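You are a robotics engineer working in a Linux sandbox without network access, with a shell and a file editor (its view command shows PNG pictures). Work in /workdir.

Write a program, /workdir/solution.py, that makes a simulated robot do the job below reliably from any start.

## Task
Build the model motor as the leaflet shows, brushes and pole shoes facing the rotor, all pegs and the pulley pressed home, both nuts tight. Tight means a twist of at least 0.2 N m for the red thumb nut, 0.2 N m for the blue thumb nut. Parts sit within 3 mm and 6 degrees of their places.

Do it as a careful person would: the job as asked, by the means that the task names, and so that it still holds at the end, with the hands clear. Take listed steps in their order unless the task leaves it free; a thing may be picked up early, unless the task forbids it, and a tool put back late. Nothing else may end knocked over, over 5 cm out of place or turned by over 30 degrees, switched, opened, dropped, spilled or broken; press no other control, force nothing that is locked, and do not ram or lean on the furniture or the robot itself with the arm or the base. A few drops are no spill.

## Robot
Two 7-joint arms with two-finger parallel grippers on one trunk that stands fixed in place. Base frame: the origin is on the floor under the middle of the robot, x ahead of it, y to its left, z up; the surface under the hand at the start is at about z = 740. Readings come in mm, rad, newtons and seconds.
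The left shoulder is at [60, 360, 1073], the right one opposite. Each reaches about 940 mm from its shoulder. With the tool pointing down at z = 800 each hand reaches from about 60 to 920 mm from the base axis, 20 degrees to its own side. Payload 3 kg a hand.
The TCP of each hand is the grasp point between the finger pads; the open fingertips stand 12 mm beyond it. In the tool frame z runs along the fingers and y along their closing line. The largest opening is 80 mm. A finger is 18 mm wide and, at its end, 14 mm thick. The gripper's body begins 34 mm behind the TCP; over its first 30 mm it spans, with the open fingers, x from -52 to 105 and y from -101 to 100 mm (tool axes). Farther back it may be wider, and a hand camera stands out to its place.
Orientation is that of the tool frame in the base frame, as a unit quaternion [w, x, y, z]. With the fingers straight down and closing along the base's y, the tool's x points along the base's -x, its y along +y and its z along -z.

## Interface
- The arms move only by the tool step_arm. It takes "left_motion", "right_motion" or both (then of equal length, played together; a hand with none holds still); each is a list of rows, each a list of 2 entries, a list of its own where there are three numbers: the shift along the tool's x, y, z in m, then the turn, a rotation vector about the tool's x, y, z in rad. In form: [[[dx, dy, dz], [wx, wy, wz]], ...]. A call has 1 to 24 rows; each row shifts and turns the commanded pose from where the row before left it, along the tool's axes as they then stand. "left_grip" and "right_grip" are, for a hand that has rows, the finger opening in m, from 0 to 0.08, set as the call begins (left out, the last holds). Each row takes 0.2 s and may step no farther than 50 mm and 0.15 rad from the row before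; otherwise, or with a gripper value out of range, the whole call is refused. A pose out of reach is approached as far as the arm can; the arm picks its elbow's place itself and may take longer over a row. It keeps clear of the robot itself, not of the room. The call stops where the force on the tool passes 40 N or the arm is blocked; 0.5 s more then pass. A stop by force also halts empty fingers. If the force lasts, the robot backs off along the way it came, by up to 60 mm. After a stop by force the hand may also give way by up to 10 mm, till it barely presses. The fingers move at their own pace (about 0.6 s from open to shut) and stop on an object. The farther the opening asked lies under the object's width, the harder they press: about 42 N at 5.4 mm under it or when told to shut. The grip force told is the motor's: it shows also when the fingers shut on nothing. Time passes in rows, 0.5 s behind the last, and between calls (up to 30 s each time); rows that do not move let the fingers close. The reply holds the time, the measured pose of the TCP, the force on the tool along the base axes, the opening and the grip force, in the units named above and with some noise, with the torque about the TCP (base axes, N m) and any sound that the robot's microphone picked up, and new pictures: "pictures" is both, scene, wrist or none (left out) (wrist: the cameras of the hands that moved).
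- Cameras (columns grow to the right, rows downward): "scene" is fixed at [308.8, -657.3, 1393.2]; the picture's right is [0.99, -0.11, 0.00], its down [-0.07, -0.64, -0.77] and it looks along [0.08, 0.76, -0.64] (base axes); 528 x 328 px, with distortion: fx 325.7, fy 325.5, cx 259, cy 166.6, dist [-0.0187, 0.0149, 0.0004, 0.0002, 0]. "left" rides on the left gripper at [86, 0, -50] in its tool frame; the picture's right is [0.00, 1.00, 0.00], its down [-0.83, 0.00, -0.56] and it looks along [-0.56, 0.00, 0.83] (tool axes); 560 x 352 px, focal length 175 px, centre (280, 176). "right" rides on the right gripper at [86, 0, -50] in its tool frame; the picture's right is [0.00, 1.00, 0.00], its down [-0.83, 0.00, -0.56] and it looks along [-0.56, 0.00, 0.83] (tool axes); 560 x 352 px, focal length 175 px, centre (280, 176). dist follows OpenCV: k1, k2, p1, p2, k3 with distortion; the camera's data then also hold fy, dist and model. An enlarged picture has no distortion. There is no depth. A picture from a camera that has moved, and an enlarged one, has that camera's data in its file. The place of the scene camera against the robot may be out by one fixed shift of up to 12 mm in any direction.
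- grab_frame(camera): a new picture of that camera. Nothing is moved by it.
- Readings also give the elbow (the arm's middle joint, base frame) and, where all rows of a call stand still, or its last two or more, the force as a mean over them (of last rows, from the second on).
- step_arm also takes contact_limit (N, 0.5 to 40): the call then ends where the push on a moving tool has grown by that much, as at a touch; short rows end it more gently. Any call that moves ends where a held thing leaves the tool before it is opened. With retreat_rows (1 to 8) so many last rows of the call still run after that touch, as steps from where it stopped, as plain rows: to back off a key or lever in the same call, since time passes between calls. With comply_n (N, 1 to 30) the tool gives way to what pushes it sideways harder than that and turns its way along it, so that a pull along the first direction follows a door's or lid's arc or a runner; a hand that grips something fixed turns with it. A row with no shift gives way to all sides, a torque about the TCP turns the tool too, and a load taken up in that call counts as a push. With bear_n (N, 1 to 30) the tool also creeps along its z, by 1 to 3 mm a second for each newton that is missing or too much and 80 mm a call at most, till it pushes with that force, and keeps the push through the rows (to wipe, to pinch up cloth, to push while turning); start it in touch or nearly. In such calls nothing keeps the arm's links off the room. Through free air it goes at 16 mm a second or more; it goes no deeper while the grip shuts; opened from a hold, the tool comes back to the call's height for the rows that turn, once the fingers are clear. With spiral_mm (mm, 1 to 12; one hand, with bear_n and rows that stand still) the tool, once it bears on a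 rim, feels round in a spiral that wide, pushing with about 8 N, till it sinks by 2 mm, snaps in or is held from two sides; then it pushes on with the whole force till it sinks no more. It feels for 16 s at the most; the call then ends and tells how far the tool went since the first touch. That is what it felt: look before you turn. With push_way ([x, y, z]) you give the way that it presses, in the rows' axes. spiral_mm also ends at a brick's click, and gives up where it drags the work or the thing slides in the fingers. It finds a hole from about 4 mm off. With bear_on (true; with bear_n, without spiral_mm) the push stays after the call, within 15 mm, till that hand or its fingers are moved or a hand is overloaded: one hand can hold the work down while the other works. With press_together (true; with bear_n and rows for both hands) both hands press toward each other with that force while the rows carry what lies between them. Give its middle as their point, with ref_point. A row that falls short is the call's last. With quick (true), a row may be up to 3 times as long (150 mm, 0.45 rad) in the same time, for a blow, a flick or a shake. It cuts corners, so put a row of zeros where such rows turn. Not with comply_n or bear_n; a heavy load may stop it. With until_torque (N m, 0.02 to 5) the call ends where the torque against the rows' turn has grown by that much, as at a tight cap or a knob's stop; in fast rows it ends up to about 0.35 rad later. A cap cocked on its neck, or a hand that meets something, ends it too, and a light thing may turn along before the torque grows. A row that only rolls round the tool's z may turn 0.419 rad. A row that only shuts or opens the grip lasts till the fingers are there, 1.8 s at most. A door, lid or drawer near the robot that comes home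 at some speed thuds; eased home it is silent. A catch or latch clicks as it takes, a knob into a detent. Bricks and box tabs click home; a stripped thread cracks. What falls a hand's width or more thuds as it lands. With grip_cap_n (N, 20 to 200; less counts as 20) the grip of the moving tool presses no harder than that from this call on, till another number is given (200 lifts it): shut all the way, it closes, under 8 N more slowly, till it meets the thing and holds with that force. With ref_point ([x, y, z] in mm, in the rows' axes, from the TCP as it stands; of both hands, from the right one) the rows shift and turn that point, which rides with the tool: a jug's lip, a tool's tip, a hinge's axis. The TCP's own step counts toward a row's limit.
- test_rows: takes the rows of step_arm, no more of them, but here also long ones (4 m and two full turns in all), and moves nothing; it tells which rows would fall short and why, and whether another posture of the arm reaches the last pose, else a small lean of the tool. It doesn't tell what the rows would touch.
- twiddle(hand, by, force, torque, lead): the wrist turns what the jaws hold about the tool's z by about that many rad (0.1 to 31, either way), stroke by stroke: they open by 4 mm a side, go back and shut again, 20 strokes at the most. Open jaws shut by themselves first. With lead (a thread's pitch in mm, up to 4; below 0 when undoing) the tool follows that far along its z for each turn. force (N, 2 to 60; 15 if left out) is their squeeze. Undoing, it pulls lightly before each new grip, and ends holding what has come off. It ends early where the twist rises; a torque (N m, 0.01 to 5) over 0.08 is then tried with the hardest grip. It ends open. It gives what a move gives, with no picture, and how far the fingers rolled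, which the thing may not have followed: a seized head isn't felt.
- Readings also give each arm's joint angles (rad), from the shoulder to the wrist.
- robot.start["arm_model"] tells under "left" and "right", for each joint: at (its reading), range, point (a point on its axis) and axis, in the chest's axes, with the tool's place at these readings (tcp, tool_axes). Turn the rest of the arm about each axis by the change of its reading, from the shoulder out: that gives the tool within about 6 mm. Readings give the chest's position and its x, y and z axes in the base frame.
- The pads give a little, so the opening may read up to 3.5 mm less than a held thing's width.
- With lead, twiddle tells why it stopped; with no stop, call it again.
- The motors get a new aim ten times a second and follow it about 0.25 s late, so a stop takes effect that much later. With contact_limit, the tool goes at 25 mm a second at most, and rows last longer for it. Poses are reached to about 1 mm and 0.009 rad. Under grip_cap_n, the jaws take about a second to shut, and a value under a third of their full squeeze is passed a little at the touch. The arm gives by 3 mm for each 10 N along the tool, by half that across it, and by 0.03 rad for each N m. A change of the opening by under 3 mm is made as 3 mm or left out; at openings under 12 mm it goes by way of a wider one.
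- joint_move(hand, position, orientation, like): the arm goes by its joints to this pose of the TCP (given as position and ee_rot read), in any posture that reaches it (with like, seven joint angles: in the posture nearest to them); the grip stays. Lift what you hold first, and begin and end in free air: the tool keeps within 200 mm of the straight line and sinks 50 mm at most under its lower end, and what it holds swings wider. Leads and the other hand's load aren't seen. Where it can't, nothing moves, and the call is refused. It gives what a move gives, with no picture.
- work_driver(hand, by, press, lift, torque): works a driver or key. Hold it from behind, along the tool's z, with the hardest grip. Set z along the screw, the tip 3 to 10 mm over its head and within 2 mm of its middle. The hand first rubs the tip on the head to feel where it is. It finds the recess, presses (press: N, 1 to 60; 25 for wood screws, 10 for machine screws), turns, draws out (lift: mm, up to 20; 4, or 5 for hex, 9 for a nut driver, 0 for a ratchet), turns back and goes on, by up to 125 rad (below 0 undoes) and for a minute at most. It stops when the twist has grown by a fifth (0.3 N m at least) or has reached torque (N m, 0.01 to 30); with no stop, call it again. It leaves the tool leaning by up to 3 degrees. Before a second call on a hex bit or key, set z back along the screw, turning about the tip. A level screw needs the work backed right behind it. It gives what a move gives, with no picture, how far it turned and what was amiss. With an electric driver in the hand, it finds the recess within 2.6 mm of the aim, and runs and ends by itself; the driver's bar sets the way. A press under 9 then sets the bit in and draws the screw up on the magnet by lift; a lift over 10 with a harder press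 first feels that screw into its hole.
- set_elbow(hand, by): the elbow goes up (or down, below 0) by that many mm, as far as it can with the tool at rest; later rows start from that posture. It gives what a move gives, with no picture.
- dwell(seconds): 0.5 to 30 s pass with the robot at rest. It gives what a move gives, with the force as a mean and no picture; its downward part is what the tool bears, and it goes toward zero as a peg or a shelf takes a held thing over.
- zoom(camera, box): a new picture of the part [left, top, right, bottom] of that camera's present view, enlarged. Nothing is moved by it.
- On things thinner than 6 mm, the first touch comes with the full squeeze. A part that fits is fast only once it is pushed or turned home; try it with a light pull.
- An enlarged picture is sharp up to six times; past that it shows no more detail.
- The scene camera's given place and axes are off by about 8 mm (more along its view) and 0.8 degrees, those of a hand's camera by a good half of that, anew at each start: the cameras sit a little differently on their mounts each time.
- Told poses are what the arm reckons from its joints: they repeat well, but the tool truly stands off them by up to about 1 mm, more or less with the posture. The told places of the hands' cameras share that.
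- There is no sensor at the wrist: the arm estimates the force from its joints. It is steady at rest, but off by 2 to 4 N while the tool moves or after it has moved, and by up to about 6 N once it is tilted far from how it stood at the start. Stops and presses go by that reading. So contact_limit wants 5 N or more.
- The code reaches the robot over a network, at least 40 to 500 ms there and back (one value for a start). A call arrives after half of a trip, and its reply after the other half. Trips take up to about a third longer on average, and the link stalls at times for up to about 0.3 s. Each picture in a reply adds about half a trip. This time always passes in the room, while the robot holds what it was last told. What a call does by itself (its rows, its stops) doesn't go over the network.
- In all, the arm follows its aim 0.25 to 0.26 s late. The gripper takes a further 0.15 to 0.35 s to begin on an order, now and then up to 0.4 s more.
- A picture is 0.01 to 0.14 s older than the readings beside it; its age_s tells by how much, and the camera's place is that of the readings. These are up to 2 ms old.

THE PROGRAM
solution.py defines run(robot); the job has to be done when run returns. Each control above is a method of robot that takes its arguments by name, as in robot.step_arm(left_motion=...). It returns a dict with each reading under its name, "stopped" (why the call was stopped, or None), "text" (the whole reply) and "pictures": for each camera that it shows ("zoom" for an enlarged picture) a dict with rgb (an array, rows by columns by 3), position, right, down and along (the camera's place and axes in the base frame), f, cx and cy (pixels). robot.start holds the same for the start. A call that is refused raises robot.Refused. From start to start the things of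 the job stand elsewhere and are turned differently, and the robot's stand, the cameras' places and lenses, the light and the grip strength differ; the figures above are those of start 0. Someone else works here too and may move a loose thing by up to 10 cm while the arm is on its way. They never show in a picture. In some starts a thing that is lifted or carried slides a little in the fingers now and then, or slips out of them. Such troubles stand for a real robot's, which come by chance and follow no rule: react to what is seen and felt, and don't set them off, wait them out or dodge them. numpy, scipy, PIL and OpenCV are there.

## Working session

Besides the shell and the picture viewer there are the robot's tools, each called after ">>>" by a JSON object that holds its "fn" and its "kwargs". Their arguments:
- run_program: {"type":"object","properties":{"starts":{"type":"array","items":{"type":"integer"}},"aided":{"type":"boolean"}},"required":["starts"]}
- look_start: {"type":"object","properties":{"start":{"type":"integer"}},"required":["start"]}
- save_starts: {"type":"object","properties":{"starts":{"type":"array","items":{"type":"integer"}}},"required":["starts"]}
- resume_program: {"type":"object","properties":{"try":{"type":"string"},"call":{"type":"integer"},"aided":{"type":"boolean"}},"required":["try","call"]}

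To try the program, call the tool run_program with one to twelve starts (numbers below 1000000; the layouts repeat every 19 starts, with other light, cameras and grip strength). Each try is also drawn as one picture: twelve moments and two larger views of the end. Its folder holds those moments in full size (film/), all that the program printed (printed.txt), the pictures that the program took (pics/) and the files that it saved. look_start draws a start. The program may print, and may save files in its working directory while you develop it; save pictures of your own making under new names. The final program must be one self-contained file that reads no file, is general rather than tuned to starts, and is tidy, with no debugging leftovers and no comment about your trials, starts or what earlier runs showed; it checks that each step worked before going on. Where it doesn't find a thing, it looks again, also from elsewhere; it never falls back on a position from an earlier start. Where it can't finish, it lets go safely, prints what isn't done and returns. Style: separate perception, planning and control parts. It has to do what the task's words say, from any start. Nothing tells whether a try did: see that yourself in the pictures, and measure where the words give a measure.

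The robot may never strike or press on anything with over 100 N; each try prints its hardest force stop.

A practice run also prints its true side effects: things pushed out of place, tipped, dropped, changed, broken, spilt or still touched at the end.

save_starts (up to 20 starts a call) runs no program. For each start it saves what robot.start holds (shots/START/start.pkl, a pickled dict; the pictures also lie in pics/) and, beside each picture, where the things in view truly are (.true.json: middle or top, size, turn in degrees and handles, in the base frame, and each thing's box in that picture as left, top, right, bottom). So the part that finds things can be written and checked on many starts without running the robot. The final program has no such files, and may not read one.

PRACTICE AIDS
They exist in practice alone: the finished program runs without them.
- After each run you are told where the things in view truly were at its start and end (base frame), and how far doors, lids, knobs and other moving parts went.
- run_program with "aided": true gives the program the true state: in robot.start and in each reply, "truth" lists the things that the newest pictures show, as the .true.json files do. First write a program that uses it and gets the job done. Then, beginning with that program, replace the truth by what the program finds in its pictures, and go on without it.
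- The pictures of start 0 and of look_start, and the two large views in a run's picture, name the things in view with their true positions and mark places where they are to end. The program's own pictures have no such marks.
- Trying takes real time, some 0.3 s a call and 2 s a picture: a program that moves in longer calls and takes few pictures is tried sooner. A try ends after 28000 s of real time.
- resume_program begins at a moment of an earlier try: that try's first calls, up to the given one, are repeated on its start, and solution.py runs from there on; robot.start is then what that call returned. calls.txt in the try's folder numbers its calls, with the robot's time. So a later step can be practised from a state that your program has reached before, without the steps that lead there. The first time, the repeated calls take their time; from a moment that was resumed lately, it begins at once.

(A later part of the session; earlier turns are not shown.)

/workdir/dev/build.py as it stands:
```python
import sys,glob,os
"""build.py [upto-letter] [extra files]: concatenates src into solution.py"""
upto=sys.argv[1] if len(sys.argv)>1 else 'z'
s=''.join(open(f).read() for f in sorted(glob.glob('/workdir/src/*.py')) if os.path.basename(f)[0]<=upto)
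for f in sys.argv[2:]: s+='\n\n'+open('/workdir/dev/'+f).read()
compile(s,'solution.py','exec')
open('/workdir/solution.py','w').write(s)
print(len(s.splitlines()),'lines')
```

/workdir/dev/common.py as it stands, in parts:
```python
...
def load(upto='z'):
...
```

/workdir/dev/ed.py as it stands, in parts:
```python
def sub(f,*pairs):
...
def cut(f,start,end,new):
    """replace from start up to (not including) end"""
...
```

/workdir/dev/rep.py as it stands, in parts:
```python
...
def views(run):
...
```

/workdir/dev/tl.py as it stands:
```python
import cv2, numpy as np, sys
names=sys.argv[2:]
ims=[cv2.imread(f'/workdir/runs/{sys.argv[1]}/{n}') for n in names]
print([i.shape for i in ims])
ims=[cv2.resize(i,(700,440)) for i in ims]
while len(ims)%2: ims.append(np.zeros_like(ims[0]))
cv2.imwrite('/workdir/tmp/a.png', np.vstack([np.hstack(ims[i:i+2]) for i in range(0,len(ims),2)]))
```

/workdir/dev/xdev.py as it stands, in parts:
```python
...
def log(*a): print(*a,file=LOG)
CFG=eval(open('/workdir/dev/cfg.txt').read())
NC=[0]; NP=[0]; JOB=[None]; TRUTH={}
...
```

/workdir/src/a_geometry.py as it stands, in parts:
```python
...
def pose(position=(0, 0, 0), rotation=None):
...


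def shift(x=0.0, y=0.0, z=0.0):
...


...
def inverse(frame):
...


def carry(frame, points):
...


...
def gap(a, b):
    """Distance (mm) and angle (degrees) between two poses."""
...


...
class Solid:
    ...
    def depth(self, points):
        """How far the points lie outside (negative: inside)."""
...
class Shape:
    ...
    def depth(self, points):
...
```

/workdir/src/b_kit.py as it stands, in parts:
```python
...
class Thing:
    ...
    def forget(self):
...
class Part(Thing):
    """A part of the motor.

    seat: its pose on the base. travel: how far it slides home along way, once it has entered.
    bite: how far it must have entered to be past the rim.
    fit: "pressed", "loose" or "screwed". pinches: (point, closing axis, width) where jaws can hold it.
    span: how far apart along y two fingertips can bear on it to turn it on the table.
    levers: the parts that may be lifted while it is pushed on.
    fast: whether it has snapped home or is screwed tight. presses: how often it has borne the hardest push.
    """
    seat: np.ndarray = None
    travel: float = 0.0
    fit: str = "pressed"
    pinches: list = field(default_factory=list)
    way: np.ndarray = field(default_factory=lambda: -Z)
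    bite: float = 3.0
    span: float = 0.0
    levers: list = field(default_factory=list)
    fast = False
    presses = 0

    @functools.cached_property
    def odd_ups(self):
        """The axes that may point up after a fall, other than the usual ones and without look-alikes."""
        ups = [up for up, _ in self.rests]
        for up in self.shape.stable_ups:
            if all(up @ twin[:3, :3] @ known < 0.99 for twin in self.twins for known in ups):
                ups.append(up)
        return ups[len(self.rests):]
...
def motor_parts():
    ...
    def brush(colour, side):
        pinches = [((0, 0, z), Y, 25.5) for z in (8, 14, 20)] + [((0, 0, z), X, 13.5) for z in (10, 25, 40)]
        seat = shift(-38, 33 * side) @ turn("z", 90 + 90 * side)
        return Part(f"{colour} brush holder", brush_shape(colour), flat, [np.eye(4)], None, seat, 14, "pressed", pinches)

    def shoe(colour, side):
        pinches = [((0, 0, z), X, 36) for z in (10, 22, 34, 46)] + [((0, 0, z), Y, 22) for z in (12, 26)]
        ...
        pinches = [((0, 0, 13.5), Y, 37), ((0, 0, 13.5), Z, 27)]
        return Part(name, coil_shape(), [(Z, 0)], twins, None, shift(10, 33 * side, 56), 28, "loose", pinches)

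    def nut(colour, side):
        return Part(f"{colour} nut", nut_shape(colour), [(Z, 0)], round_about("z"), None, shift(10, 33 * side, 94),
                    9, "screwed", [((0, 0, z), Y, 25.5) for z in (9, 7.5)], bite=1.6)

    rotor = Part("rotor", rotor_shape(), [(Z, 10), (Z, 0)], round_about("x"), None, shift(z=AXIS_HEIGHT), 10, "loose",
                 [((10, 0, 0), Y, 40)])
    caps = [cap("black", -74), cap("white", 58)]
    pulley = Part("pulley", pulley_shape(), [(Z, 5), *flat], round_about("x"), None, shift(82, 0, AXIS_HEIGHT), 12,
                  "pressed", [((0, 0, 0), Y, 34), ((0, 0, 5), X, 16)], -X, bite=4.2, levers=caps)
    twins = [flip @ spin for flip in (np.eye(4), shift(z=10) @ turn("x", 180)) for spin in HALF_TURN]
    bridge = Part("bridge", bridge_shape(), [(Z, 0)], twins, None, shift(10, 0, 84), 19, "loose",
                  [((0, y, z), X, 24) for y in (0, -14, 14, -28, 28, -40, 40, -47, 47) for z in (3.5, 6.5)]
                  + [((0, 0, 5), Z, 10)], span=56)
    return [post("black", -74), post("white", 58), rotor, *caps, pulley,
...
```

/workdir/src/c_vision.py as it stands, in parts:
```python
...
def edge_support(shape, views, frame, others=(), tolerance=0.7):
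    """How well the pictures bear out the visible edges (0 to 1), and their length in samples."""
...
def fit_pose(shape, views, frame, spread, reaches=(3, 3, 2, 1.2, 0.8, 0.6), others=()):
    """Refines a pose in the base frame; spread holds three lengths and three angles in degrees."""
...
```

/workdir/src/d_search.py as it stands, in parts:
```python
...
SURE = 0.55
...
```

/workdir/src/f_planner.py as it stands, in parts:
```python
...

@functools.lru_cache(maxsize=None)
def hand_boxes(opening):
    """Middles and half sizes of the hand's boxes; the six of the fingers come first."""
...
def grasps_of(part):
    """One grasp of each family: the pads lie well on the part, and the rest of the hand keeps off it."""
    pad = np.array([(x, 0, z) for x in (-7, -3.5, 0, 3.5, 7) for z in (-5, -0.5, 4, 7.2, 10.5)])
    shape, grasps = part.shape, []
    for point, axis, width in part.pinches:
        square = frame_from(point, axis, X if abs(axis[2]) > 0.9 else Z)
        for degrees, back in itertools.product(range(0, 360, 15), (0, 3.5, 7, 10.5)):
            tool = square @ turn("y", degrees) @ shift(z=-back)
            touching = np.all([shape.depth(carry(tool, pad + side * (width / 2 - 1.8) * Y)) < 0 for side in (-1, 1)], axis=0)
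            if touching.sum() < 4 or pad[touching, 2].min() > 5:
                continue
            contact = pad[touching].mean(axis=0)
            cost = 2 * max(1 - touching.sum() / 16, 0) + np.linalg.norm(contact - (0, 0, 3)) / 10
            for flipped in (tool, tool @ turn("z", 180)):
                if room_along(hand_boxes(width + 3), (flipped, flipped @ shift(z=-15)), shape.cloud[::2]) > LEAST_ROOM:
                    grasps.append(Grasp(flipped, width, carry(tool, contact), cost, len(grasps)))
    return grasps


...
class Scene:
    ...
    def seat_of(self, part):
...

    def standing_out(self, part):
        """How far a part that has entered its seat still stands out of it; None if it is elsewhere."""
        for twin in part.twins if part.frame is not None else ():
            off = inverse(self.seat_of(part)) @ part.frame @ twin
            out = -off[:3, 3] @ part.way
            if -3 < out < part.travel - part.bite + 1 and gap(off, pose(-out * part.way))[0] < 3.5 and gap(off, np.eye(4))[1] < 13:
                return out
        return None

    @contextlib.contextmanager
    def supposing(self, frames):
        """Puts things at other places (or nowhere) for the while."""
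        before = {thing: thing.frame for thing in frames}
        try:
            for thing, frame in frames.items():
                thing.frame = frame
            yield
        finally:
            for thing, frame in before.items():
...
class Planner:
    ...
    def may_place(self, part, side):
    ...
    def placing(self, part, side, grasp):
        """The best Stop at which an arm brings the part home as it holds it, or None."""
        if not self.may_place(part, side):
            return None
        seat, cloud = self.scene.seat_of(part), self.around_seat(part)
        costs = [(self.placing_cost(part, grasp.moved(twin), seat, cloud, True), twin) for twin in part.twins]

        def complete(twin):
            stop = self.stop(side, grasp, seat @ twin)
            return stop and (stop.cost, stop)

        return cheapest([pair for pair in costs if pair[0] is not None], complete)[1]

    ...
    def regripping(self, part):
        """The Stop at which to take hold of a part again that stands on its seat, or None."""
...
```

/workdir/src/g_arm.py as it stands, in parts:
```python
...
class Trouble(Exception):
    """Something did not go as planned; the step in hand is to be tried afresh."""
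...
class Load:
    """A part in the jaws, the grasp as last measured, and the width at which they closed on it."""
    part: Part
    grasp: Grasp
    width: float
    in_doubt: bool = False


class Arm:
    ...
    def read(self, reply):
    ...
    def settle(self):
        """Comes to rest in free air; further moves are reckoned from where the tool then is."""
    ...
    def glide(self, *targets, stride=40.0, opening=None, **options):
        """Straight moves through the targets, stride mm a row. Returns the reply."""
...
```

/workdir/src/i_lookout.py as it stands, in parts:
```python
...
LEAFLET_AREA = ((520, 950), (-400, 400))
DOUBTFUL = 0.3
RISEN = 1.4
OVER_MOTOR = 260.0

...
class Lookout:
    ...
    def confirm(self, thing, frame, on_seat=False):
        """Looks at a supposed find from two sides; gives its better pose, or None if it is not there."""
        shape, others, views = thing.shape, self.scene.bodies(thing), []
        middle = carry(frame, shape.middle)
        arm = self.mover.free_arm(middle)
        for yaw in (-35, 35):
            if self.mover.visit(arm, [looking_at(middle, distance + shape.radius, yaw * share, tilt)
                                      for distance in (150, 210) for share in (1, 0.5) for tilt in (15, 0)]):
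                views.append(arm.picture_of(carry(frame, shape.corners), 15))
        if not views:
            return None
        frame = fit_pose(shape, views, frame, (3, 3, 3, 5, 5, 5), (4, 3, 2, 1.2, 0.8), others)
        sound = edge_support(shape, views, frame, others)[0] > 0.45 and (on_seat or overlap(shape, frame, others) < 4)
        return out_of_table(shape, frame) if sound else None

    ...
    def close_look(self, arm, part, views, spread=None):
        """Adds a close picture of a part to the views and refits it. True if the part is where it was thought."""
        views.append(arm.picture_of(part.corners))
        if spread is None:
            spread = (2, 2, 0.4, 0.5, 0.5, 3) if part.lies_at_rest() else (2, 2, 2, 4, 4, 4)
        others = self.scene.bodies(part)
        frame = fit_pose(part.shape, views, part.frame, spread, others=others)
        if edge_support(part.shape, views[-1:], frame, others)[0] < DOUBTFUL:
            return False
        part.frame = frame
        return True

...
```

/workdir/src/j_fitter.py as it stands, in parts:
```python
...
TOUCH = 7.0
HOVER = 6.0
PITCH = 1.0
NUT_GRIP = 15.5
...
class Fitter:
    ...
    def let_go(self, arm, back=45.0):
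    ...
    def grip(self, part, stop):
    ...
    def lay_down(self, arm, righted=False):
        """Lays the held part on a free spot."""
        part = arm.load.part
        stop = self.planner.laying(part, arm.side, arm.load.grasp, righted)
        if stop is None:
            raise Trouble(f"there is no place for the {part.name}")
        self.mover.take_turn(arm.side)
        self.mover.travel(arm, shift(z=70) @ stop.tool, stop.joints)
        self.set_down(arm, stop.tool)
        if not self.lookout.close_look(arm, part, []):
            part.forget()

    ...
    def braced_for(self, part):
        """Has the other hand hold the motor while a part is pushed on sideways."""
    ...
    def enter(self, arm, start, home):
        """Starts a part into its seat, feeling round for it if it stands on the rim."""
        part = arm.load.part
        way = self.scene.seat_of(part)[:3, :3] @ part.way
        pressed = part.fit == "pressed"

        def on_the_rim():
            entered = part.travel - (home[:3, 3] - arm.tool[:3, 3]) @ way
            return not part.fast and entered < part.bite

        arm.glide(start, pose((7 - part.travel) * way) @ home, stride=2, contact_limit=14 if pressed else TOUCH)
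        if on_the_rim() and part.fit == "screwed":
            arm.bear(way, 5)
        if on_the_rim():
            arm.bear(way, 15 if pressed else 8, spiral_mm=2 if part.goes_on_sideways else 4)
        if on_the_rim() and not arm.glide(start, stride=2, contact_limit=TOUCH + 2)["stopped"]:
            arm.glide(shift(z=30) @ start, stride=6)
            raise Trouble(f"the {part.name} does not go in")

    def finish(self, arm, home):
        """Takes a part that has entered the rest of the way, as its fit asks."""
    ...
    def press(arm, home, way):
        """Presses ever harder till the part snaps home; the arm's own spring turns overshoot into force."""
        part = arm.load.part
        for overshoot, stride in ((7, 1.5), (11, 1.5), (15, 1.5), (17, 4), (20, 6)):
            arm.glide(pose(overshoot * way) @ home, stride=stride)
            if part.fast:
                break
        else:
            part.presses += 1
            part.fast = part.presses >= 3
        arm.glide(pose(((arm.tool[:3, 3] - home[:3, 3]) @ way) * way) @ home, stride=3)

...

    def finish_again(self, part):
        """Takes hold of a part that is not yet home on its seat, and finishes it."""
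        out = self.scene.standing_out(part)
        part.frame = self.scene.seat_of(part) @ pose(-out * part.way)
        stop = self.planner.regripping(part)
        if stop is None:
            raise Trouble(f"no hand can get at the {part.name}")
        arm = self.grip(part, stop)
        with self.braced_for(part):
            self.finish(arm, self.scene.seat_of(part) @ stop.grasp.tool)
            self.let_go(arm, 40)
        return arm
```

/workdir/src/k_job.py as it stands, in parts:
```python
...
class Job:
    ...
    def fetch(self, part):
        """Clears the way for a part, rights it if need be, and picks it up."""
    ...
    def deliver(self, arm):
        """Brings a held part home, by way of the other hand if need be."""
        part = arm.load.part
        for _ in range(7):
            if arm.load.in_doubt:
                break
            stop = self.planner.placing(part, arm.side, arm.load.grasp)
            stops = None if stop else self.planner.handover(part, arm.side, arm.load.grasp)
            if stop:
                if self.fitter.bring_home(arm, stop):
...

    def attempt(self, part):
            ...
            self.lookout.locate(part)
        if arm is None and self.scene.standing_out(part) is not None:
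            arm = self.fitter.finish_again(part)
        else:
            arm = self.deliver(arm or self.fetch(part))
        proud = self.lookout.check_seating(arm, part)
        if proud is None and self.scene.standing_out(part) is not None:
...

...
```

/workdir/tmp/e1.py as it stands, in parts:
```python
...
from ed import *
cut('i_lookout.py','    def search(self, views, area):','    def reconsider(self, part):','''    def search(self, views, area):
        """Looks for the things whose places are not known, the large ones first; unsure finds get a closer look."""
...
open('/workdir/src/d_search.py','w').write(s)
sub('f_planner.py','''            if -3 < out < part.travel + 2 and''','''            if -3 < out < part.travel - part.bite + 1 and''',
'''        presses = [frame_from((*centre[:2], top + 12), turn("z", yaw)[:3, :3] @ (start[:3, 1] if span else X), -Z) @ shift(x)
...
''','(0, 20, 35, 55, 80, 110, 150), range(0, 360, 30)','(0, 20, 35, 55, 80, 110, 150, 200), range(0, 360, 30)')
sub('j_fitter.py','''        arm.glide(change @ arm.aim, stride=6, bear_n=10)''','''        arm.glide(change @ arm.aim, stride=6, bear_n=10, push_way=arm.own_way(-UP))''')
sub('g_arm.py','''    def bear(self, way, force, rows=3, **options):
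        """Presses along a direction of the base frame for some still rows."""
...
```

View /workdir/tmp/a.png

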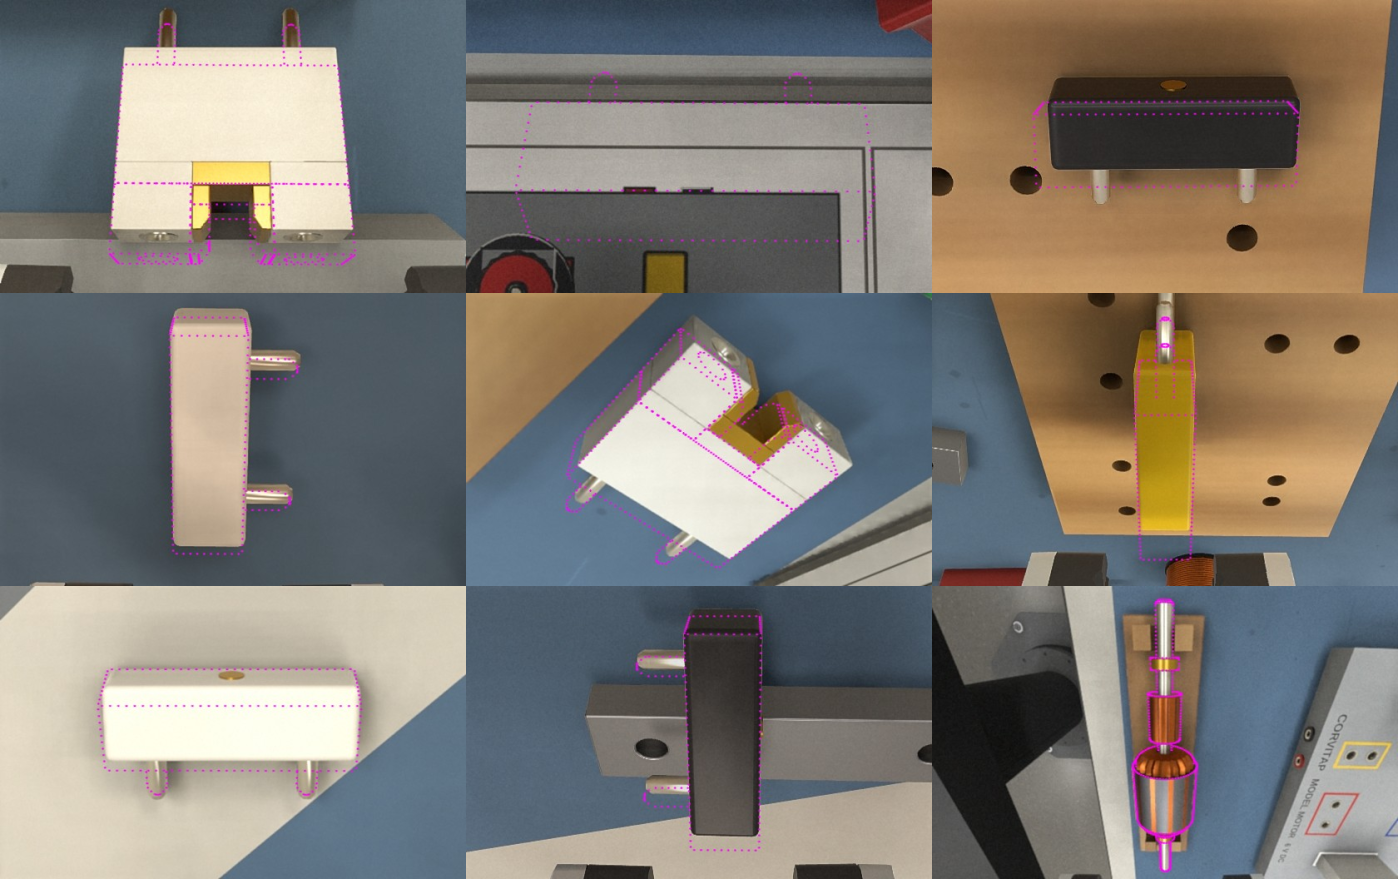

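```bash
cd /workdir; cat > tmp/e.py <<'EOF'
import sys; sys.path.insert(0,'/workdir/dev')
from ed import *
sub('i_lookout.py',
'''        frame = fit_pose(part.shape, views, part.frame, spread, others=others)
        if edge_support(part.shape, views[-1:], frame, others)[0] < DOUBTFUL:
            return False
''','''
        def fitted(offset):
            frame = fit_pose(part.shape, views, shift(*offset) @ part.frame, spread, others=others)
            return edge_support(part.shape, views[-1:], frame, others)[0], frame

        support, frame = fitted((0, 0))
        if support < SURE:
            shoved = max(map(fitted, itertools.product((-4, 0, 4), repeat=2)), key=first)
            support, frame = shoved if shoved[0] > support + 0.05 else (support, frame)
        found_here_twice = part.last_seen is not None and np.linalg.norm(part.middle - part.last_seen) < 3
        if support < (DOUBTFUL if found_here_twice else LIKELY):
            return False
''',
'DOUBTFUL = 0.3\n','DOUBTFUL = 0.3\nLIKELY = 0.45\n',
'others)[0] > 0.45 and (on_seat','others)[0] > LIKELY and (on_seat')
sub('f_planner.py',
'''@functools.lru_cache(maxsize=None)
def grasps_of(part):''','''def pad_contact(shape, tool, width):
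    """The points of the pads, in the tool's frame, at which both of them bear on a shape."""
    pad = np.array([(x, 0, z) for x in (-7, -3.5, 0, 3.5, 7) for z in (-5, -0.5, 4, 7.2, 10.5)])
    return pad[np.all([shape.depth(carry(tool, pad + side * (width / 2 - 1.8) * Y)) < 0 for side in (-1, 1)], axis=0)]


@functools.lru_cache(maxsize=None)
def grasps_of(part):''',
'''    pad = np.array([(x, 0, z) for x in (-7, -3.5, 0, 3.5, 7) for z in (-5, -0.5, 4, 7.2, 10.5)])
    shape, grasps''','    shape, grasps',
'''            touching = np.all([shape.depth(carry(tool, pad + side * (width / 2 - 1.8) * Y)) < 0 for side in (-1, 1)], axis=0)
            if touching.sum() < 4 or pad[touching, 2].min() > 5:
                continue
            contact = pad[touching].mean(axis=0)
            cost = 2 * max(1 - touching.sum() / 16, 0) + np.linalg.norm(contact - (0, 0, 3)) / 10
''','''            touching = pad_contact(shape, tool, width)
            if len(touching) < 4 or touching[:, 2].min() > 5:
                continue
            contact = touching.mean(axis=0)
            cost = 2 * max(1 - len(touching) / 16, 0) + np.linalg.norm(contact - (0, 0, 3)) / 10
''',
'''        if not self.may_place(part, side):
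            return None
        seat, cloud''','''        firm = np.sum(pad_contact(part.shape, grasp.tool, grasp.width)[:, 2] < 8) >= 2
        if not self.may_place(part, side) or not (firm or part.fit == "loose"):
            return None
        seat, cloud''')
cut('f_planner.py','    def standing_out(self, part):','    @contextlib.contextmanager\n    def supposing','''    def pose_in_seat(self, part):
        """The pose of a part that has entered its seat, as the twin that is most like the seat; None if it is elsewhere."""
        if part.frame is None:
            return None
        seat = self.seat_of(part)
        frame = min((part.frame @ twin for twin in part.twins), key=lambda twin: gap(twin, seat)[1])
        out = -carry(inverse(seat), frame[:3, 3]) @ part.way
        aside, askew = gap(frame, seat @ pose(-out * part.way))
        return frame if -3 < out < part.travel - part.bite + 1 and aside < 3.5 and askew < 13 else None

''')
sub('b_kit.py','''    fast: whether it has snapped home or is screwed tight. presses: how often it has borne the hardest push.
''','''    fast: whether it has snapped home or is screwed tight.
''','    presses = 0\n','')
sub('j_fitter.py',
'HOVER = 6.0\n','PULL = 9.0\nHOVER = 6.0\n',
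'''        if on_the_rim() and not arm.glide(start, stride=2, contact_limit=TOUCH + 2)["stopped"]:
            arm.glide(shift(z=30) @ start, stride=6)
            raise Trouble(f"the {part.name} does not go in")
''','''        if on_the_rim() and self.draw_out(arm, start):
            arm.glide(shift(z=30) @ start, stride=6)
            raise Trouble(f"the {part.name} does not go in")

    def draw_out(self, arm, clear):
        """Pulls lightly on a part in its seat, to a tool pose. True if it comes; one that holds is left as it was."""
        way = self.scene.seat_of(arm.load.part)[:3, :3] @ arm.load.part.way
        arm.settle()
        start, at_rest = arm.aim, arm.force
        if arm.glide(clear, stride=2, contact_limit=PULL)["stopped"] or (arm.force - at_rest) @ way > PULL - 2.5:
            arm.glide(start, stride=2, contact_limit=2 * PULL)
            return False
        return True
''',
'''        part = arm.load.part
        for overshoot, stride in ((7, 1.5), (11, 1.5), (15, 1.5), (17, 4), (20, 6)):
            arm.glide(pose(overshoot * way) @ home, stride=stride)
            if part.fast:
                break
        else:
            part.presses += 1
            part.fast = part.presses >= 3
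''','''        part, along = arm.load.part, home[:3, 2]
        straight = way + (way @ along) * along
        for overshoot, stride in ((7, 1.5), (11, 1.5), (15, 1.5), (17, 4), (20, 6)):
            arm.glide(pose(overshoot * straight / (straight @ way)) @ home, stride=stride)
            if part.fast:
                break
''',
'''"""Presses ever harder till the part snaps home; the arm's own spring turns overshoot into force."""''',
'''"""Presses ever harder till the part snaps home.

        The arm's own spring turns overshoot into force. As it gives twice as much along the tool as across it,
        the overshoot is slanted so that the push is straight.
        """''')
s=open('/workdir/src/j_fitter.py').read()
s=s[:s.index('    def finish_again')]+'''    def take_in_seat(self, part):
        """Takes hold of a part that is not yet home in its seat, and draws it out to be put in afresh.

        A nut, and a part that holds against the pull, is finished where it is and let go.
        """
        part.frame = self.scene.pose_in_seat(part)
        stop = self.planner.regripping(part)
        if stop is None:
            raise Trouble(f"no hand can get at the {part.name}")
        arm, seat = self.grip(part, stop), self.scene.seat_of(part)
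        clear = pose(-(part.travel + 2) * seat[:3, :3] @ part.way) @ arm.aim
        with self.braced_for(part):
            if part.fit == "screwed" or part.fast or not self.draw_out(arm, clear):
                self.finish(arm, seat @ stop.grasp.tool)
                part.fast |= part.fit == "pressed"
                self.let_go(arm, 40)
        return arm
'''
open('/workdir/src/j_fitter.py','w').write(s)
sub('k_job.py','''        if arm is None and self.scene.standing_out(part) is not None:
            arm = self.fitter.finish_again(part)
        else:
            arm = self.deliver(arm or self.fetch(part))
        proud''','''            arm = self.fetch(part) if self.scene.pose_in_seat(part) is None else self.fitter.take_in_seat(part)
        if arm.load:
            arm = self.deliver(arm)
        proud''','self.scene.standing_out(part) is not None:\n            part.forget','self.scene.pose_in_seat(part) is not None:\n            part.forget')
EOF
python3 tmp/e.py; grep -n 'standing_out\|finish_again\|presses' src/*.py dev/xdev.py dev/h2.py; sed -n '/def attempt/,/def mount/p' src/k_job.py; W=200 dev/lg 041_start2 'does not go in' | head -0; grep -l 'coil does not go in' runs/0[34]*/log.txt
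```

```text
src/f_planner.py:537:        presses = [frame_from((*centre[:2], top), turn("z", yaw)[:3, :3] @ (start[:3, 1] if span else X), -Z)
src/f_planner.py:540:        presses.sort(key=lambda tool: -room_for(hand_boxes(round(span)), tool, cloud, 5))
src/f_planner.py:554:            for tool, (_, side) in itertools.product(presses[:24], sorted(self.sides_for(centre))):
    def attempt(self, part):
        """One go at a part from whatever state it is in. True if it is home."""
        self.get_ready(part)
        arm = self.loaded_arm()
        if arm is None:
            self.lookout.locate(part)
            arm = self.fetch(part) if self.scene.pose_in_seat(part) is None else self.fitter.take_in_seat(part)
        if arm.load:
            arm = self.deliver(arm)
        proud = self.lookout.check_seating(arm, part)
        if proud is None and self.scene.pose_in_seat(part) is not None:
            part.forget()
        if proud is None:
            raise Trouble(f"the {part.name} is not on its seat")
        return proud < HOME[part.fit] and (part.fast or part.fit == "loose")

    def mount(self, part):
runs/041_start0/log.txt
runs/041_start13/log.txt
```

```bash
cd /workdir; cat > tmp/e.py <<'EOF'
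import sys; sys.path.insert(0,'/workdir/dev')
from ed import *
sub('j_fitter.py','''        part.frame = self.scene.pose_in_seat(part)
''','''        part.frame, part.fast = self.scene.pose_in_seat(part), False
''','part.fit == "screwed" or part.fast or not self.draw_out','part.fit == "screwed" or not self.draw_out',
'''            arm.glide(shift(z=30) @ start, stride=6)
''','''            arm.load.misses += 1
            arm.glide(shift(z=30) @ start, stride=6)
''')
sub('g_arm.py','''    """A part in the jaws, the grasp as last measured, and the width at which they closed on it."""''',
'''    """A part in the jaws, the grasp as last measured, the width at which they closed, and how often it missed its seat."""''',
'    in_doubt: bool = False\n','    in_doubt: bool = False\n    misses: int = 0\n')
sub('k_job.py','if arm.load.in_doubt:','if arm.load.in_doubt or arm.load.misses > 1:')
EOF
python3 tmp/e.py; dev/st 041_start0 | tail -12; dev/st 041_start13 | tail -12
echo "dict(attempts=6,resume='042_start14/ck7',call=717,hook='h4.py',part=7,stop=9)" > dev/cfg.txt
cat > dev/h4.py <<'EOF'
for a in job.mover.arms.values(): a.aim=a.tool
p=job.scene.parts[CFG['part']]
p.frame=job.scene.seat_of(p)@pose(-2.2*p.way)
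if CFG.get('lost'): p.forget()
EOF
python3 dev/build.py z xdev.py
```

```text
 located rotor 384, 23, 770, 0, -0, 1. TRUE 384, 23, 770, 'size': 40, 40, 173, 'yaw': -179, t90, 'foot_top_z': 746, 793
!! DROP first coil 534. 43. 936. from seat 0. 1. 104.
 located first coil False TRUE 533, 44, 853, 'size': 37, 37, 27, 'yaw': 157, t15, 'foot_top_z': 834, 873
!! the first coil was not found
 located first coil False TRUE 533, 44, 853, 'size': 37, 37, 27, 'yaw': 157, t15, 'foot_top_z': 834, 873
!! the first coil was not found
 located first coil False TRUE 533, 44, 853, 'size': 37, 37, 27, 'yaw': 157, t15, 'foot_top_z': 834, 873
!! the first coil was not found
 located first coil 411, 185, 753, -0, -0, 1. TRUE 533, 44, 853, 'size': 37, 37, 27, 'yaw': 157, t15, 'foot_top_z': 834,
!! the first coil does not go in
!! the first coil does not go in
!! not done: first coil, second coil, bridge, red nut, blue nut
 located yellow brush holder 294, 161, 747, 1, -0, 0. TRUE 295, 161, 747, 'size': 14, 36, 62, 'yaw': -75, t90, 'foot_top
!! DROP blue pole shoe 449. 118. 927. from seat -29. 175. 121.
 located blue pole shoe 452, 129, 770, 02, -0.84, 0.54 TRUE 453, 129, 770, 'size': 36, 30, 117, 'yaw': -174, t58, 'foot_
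!! DROP first coil 483. -56. 906. from seat 0. 1. 75.
 located first coil 553, 1, 754, -01, 0. , 1. TRUE 553, 1, 753, 'size': 37, 37, 27, 'yaw': 99, t0, 'foot_top_z': 740, 76
!! the first coil has moved
 located first coil 581, -93, 753, -0, -0, 1. TRUE 581, -94, 753, 'size': 37, 37, 27, 'yaw': 98, t0, 'foot_top_z': 740, 
!! the first coil does not go in
!! the first coil does not go in
!! the first coil does not go in
!! the first coil does not go in
!! not done: first coil, second coil, bridge, red nut, blue nut
3138 lines
```

>>> {"fn": "resume_program", "kwargs": {"try": "042_start14", "call": 717}}

```text
start 14: the program ran to its end; ended at 1225 s after 85 calls; force stops 0; side effects: none; picture: runs/045_start14/film.png
truly, at the start (base frame, mm): motor rotor middle [374.0, -114.0, 770.0], turned -177.0 degrees; field coil middle [347.0, 199.0, 753.0], turned 11.0 degrees; field coil middle [637.0, -168.0, 753.0], turned 67.0 degrees; steel bridge middle [447.0, 209.0, 745.0], turned -88.0 degrees; black bearing post middle [607.0, 217.0, 747.0], turned 58.0 degrees; white bearing post middle [486.0, -218.0, 756.0], turned -90.0 degrees; black bearing cap middle [647.0, 60.0, 747.0], turned 45.0 degrees; white bearing cap middle [644.0, -66.0, 747.0], turned 135.0 degrees; orange pulley middle [551.0, -445.0, 762.0], turned 167.0 degrees; yellow brush holder middle [350.0, 325.0, 747.0], turned 71.0 degrees; green brush holder middle [381.0, -268.0, 747.0], turned 98.0 degrees; red pole shoe middle [589.0, 326.0, 755.0], turned -65.0 degrees; blue pole shoe middle [612.0, -240.0, 753.0], turned 32.0 degrees; red thumb nut middle [347.0, 28.0, 747.0], turned 95.0 degrees; blue thumb nut middle [303.0, -118.0, 747.0], turned 11.0 degrees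; motor base middle [500.0, -100.0, 751.0], turned -90.0 degrees
truly, at the end (base frame, mm): motor rotor middle [500.0, -97.0, 798.0], turned 180.0 degrees; field coil middle [346.0, 200.0, 753.0], turned 11.0 degrees; field coil middle [637.0, -168.0, 753.0], turned 67.0 degrees; steel bridge middle [447.0, 209.0, 745.0], turned -88.0 degrees; black bearing post middle [500.0, -24.0, 776.0], turned 90.0 degrees; white bearing post middle [500.0, -156.0, 775.0], turned -90.0 degrees; black bearing cap middle [500.0, -24.0, 807.0], turned 90.0 degrees; white bearing cap middle [500.0, -156.0, 806.0], turned 90.0 degrees; orange pulley middle [500.0, -179.0, 798.0], turned 179.0 degrees; yellow brush holder middle [472.0, -60.0, 779.0], turned -90.0 degrees; green brush holder middle [528.0, -60.0, 779.0], turned -90.0 degrees; red pole shoe middle [471.0, -108.0, 807.0], turned -90.0 degrees; blue pole shoe middle [612.0, -240.0, 753.0], turned 32.0 degrees; red thumb nut middle [347.0, 28.0, 747.0], turned 95.0 degrees; blue thumb nut middle [303.0, -118.0, 747.0], turned 11.0 degrees; pocket meter middle [485.0, -640.0, 748.0], turned -85.0 degrees
802 not done: blue pole shoe, first coil, second coil, bridge, r
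```

```bash
cd /workdir; grep -v join runs/045_start14/log.txt | cut -c1-150 | head -42
```

```text
== 7 green brush holder call 718
  regripping green brush holder 1s r w13.5 tcp[ 0. -2. 32.] tilt15 str0.0 at[535. -60. 796.]
 722 1102.3 step r right_grip=0.022 [556.4 -59.5 878.7] F [ 1.5 -0.2  0.1] w 22.0 
  look 724 True sup 0.84/91 [0.1 0.3 1.4][ 0.2  2.2 -0.3]
 725 1105.3 step r  [547.3 -60.3 835.3] F [1.7 0.6 1.4] w 22.0 
  look 727 True sup 0.83/93 [ 0.7 -0.5  0.8][0.  0.2 0.9]
 728 1109.4 step r contact_limi=7.0 [535.9 -59.1 797.2] F [ 0.5 -0.3  1.8] w 22.0 
 729 1110.7 step r right_grip=0.0 [536.  -59.3 797.4] F [ 0.6 -0.8  2.6] w 14.1 
 731 1114.5 step r contact_limi=9.0 [536.3 -59.9 813.7] F [-0.3 -0.5  0.4] w 14.1 
  placing green brush holder 0s r w13.5 tcp[-0. -2. 31.] tilt15 str0.0 at[535. -60. 793.]
 732 1115.8 step r  [536.7 -61.  878.1] F [ 0.5 -0.1  0.5] w 14.1 
 734 1117.9 step r  [534.9 -59.8 853.2] F [0.1 1.3 0.7] w 14.1 
  load 736 slid=False sup 0.83/104 [ 0.   0.1 -0.2][-0.1  0.4  0. ]
  motor 737 True sup 0.74/572 [-0.  -0.   0.1][ 0.  -0.  -0.1] [499.91 -97.85 762.  ]
 738 1122.8 step r contact_limi=7.0 [534.3 -59.4 813.2] F [-0.6  0.4  1.7] w 14.1 
  load 740 slid=False sup 0.70/104 [ 0.1 -0.  -0.2][ 0.  -0.2 -0. ]
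  motor 741 True sup 0.71/505 [-0.   0.   0.2][-0.  -0.1 -0. ] [499.87 -97.83 762.13]
 742 1127.3 step r contact_limi=14 [534.7 -59.9 802.9] F [-2.8  1.2  8.7] w 14.1 
 743 1130.0 step r  [534.5 -59.7 792.8] F [-2.7 -2.  15.7] w 14.1  heard: snap
 744 1131.4 step r  [534.5 -59.8 792.8] F [-1.3  0.4  4.9] w 14.1 
 745 1133.1 step r right_grip=0.022 [534.5 -59.7 792.8] F [ 1.3 -0.2  1.2] w 22.0 
 746 1134.8 step r  [545.3 -59.4 830.7] F [0.6 0.4 1.4] w 22.0 
  seat 749 proud=-0.0 sup 0.81 0.64 base [-0.2 -0.  -0.1][-0.  0.  0.] felt [-0.  -0.1 -0.4]
== 8 red pole shoe call 749
  picking red pole shoe 4s l w36 tcp[ 0.  4. 34.] tilt0 str0.0 at[598. 330. 755.]
 750 1142.3 step r  [545.4 -60.6 860.5] F [ 0.3 -0.8  1.5] w 22.0 
 753 1151.7 step l left_grip=0.044 [598.2 330.3 839.4] F [-1.   0.1 -0.9] w 43.7 
  look 755 True sup 0.83/207 [-0.1 -0.  -0.3][ 0.1 -0.2  0. ]
 756 1154.6 step l  [598.8 330.1 795. ] F [-0.9 -0.2  0.1] w 43.7 
  look 758 True sup 0.86/186 [-0.2 -0.1  0.2][-0.1  0.3 -0. ]
 759 1158.8 step l contact_limi=7.0 [598.3 329.8 754.6] F [ 0.4 -0.2 -0.3] w 43.7 
 760 1160.1 step l left_grip=0.0 [598.1 329.8 754.7] F [-1.2 -0.7  1.8] w 36.1 
 761 1161.6 step l contact_limi=16 [598.1 329.8 765.6] F [ 0.1  0.8 -5. ] w 36.1 
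 762 1163.3 step l  [598.4 330.2 799. ] F [-0.4  1.3 -4.5] w 36.1 
  load 764 slid=False sup 0.88/142 [-0.3 -0.  -0.1][-0.   0.2 -0. ]
  placing red pole shoe 0s None
  handover red pole shoe 0s ['l w36 tcp[ 0.  3. 34.] tilt45 str0.0 at[500.  88. 859.]', 'r w15.8 tcp[-0.  0. 76.] tilt45 str0.0 at[500.  56. 886.]']
 765 1166.3 step l  [598.  329.6 828.6] F [-1.   0.6 -3.2] w 36.1 
  load 768 slid=False sup 0.80/142 [-0.  -0.   0.1][-0.   0.7  0. ]
 770 1176.3 step r right_grip=0.024 [499.5   6.7 934.3] F [ 0.2 -2.1  0.6] w 25.1 
  look 772 True sup 0.76/237 [-0.6  1.5 -0.8][-0.5 -0.4 -0.1]
 773 1180.3 step r contact_limi=7.0 [498.3  32.7 910.2] F [ 0.7 -2.3  0.8] w 25.1 
```

```bash
cd /workdir; cat > tmp/e.py <<'EOF'
import sys; sys.path.insert(0,'/workdir/dev')
from ed import *
sub('b_kit.py','''    levers: the parts that may be lifted while it is pushed on.
''','''    levers: the parts that may be lifted while it is pushed on. weight: in N, for the heavy ones.
''','''    levers: list = field(default_factory=list)
''','''    levers: list = field(default_factory=list)
    weight: float = 0.0
''','''None, seat, 14, "pressed", pinches)

    def coil''','''None, seat, 14, "pressed", pinches,
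                    weight=4)

    def coil''','[((10, 0, 0), Y, 40)])','[((10, 0, 0), Y, 40)], weight=5)')
sub('j_fitter.py','''        way = self.scene.seat_of(arm.load.part)[:3, :3] @ arm.load.part.way
        arm.settle()
        start, at_rest = arm.aim, arm.force
        if arm.glide(clear, stride=2, contact_limit=PULL)["stopped"] or (arm.force - at_rest) @ way > PULL - 2.5:
            arm.glide(start, stride=2, contact_limit=2 * PULL)
''','''        part = arm.load.part
        way, pull = self.scene.seat_of(part)[:3, :3] @ part.way, PULL + part.weight
        arm.settle()
        start, at_rest = arm.aim, arm.force
        if arm.glide(clear, stride=2, contact_limit=pull)["stopped"] or (arm.force - at_rest) @ way > pull - 2.5:
            arm.glide(start, stride=2, contact_limit=pull + TOUCH)
''')
EOF
python3 tmp/e.py; W=170 dev/lg 041_start13 'located first coil .array..581' | grep -v join | sed -n 8,32p; cd runs/041_start13; ls v*motor.jpg | tail -2; grep -h ' seat ' log.txt | tail -3
```

```text
 986 1390.7 step r right_grip=0.0 [581.8 -93.3 759.5] F [ 2.4 -0.3  0.2] w 36.9 
 987 1392.1 step r contact_limi=16 [581.5 -93.3 771.6] F [ 2.9  0.3 -1.7] w 36.9 
 988 1393.5 step r  [581.4 -92.8 804.2] F [ 0.7  0.3 -0.8] w 36.9 
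  load 990 slid=False sup 0.79/167 [-0.  -0.3  0.2][0.1 0.  0. ]
  placing first coil 0s r w37 tcp[ 1. -0. 20.] tilt1 str0.0 at[483. -58. 837.]
 991 1396.0 step r  [581.3 -93.4 833.7] F [ 2.5 -0.9  0.2] w 36.9 
 993 1399.5 step r  [483.1 -58.  911.5] F [ 1.4 -0.4 -0.3] w 36.9 
  load 995 slid=False sup 0.76/167 [-0. -0.  0.][-0.  -0.1 -0. ]
  motor 996 True sup 0.52/1101 [ 0.4 -0.1  0.1][ 0.1 -0.1 -0. ] [449.63 -48.04 761.55]
 997 1403.8 step r contact_limi=7.0 [483.1 -58.6 871.3] F [ 0.4  0.2 -0.4] w 36.9 
  load 999 slid=False sup 0.75/167 [0. 0. 0.][-0.   0.1  0. ]
  motor 1000 True sup 0.48/789 [-0.2  0.  -0. ][-0.  0. -0.] [449.63 -47.85 761.54]
 1001 1409.2 step r contact_limi=7.0 [483.5 -58.1 864.7] F [ 2.  -0.9  0.3] w 36.9 row 7: TOUCH
 1002 1426.4 step r bear_n=8 push_way=[-0.002, -0.005, 1.0] spiral_mm=4 [486.1 -60.9 866.2] F [-0.7  5.3  7.5] w 36.9  the right tool went since the first touch: [2.4, -2
 1003 1427.7 step r contact_limi=9.0 [482.7 -60.3 865.9] F [0.6 0.9 0.5] w 36.9 
 1004 1429.5 step r  [483.  -59.7 895.1] F [-0.4  0.7 -2.4] w 36.9 
!! the first coil does not go in
  placing first coil 0s r w37 tcp[ 1. -0. 20.] tilt1 str0.0 at[483. -58. 838.]
 1005 1430.6 step r  [483.8 -59.4 925.6] F [ 1.9 -0.5 -1.1] w 36.9 
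  load 1008 slid=False sup 0.76/167 [-0.  0. -0.][-0.1  0.4  0. ]
  motor 1009 True sup 0.48/1099 [ 0.1 -0.1  0.2][0. 0. 0.] [449.6  -47.94 761.71]
 1010 1437.4 step r contact_limi=7.0 [483.3 -58.1 872.1] F [ 0.8 -1.  -0.8] w 36.9 
  load 1012 slid=False sup 0.75/167 [ 0.  0. -0.][-0.1  0.1  0. ]
  motor 1013 True sup 0.46/812 [ 0.  -0.  -0.1][-0. -0.  0.] [449.54 -47.98 761.66]
 1014 1443.0 step r contact_limi=7.0 [483.6 -58.2 865.9] F [ 1.5 -1.   0. ] w 36.9 row 7: TOUCH
v1035_motor.jpg
v1039_motor.jpg
  seat 824 proud=2.51 sup 0.69 0.65 base [-0.  -0.1 -0.1][-0.1 -0.   0. ] felt [-0.1 -3.6 -2.2]
  seat 842 proud=-0.47 sup 0.73 0.60 base [-0.2  0.2 -0.1][ 0.  -0.1 -0. ] felt [-0.4 -0.8  0.4]
!! DROP first coil [483. -56. 906.] from seat [ 0.  1. 75.]
```

```bash
cd /workdir/dev; ls ../runs/041_start13/v08[2-4]*; python3 tl.py 041_start13 v0842_seat.jpg v1039_motor.jpg
```

```text
../runs/041_start13/v0824_seat.jpg
../runs/041_start13/v0829_look.jpg
../runs/041_start13/v0832_look.jpg
../runs/041_start13/v0842_seat.jpg
../runs/041_start13/v0847_look.jpg
[(352, 560, 3), (352, 560, 3)]
```

View /workdir/tmp/a.png

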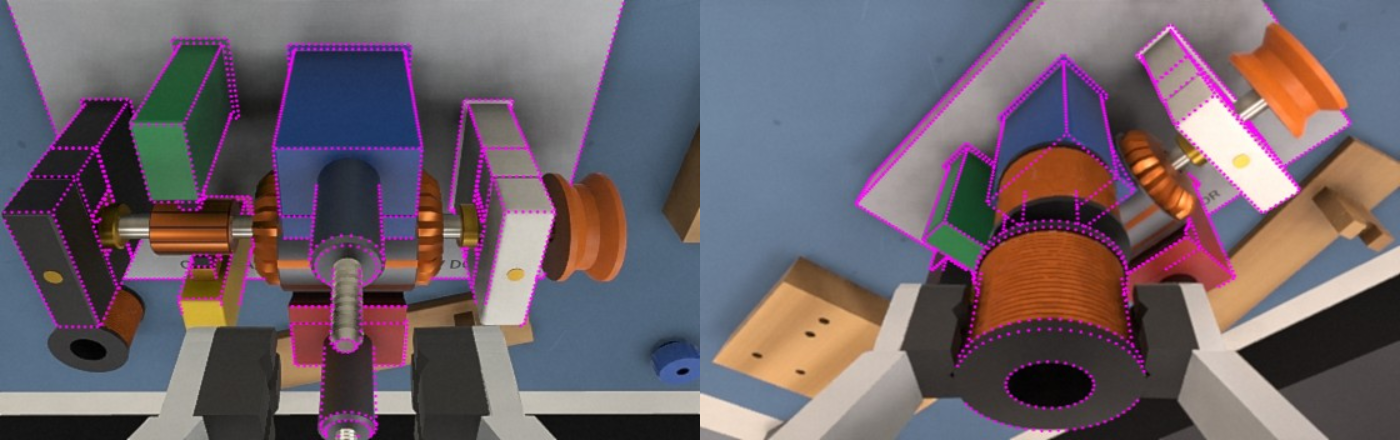

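```bash
cd /workdir; echo "dict()" > dev/cfg.txt; python3 dev/build.py z xdev.py; python3 -m pyflakes solution.py 2>/dev/null | head; python3 -c "import solution"
```

```text
3141 lines
```

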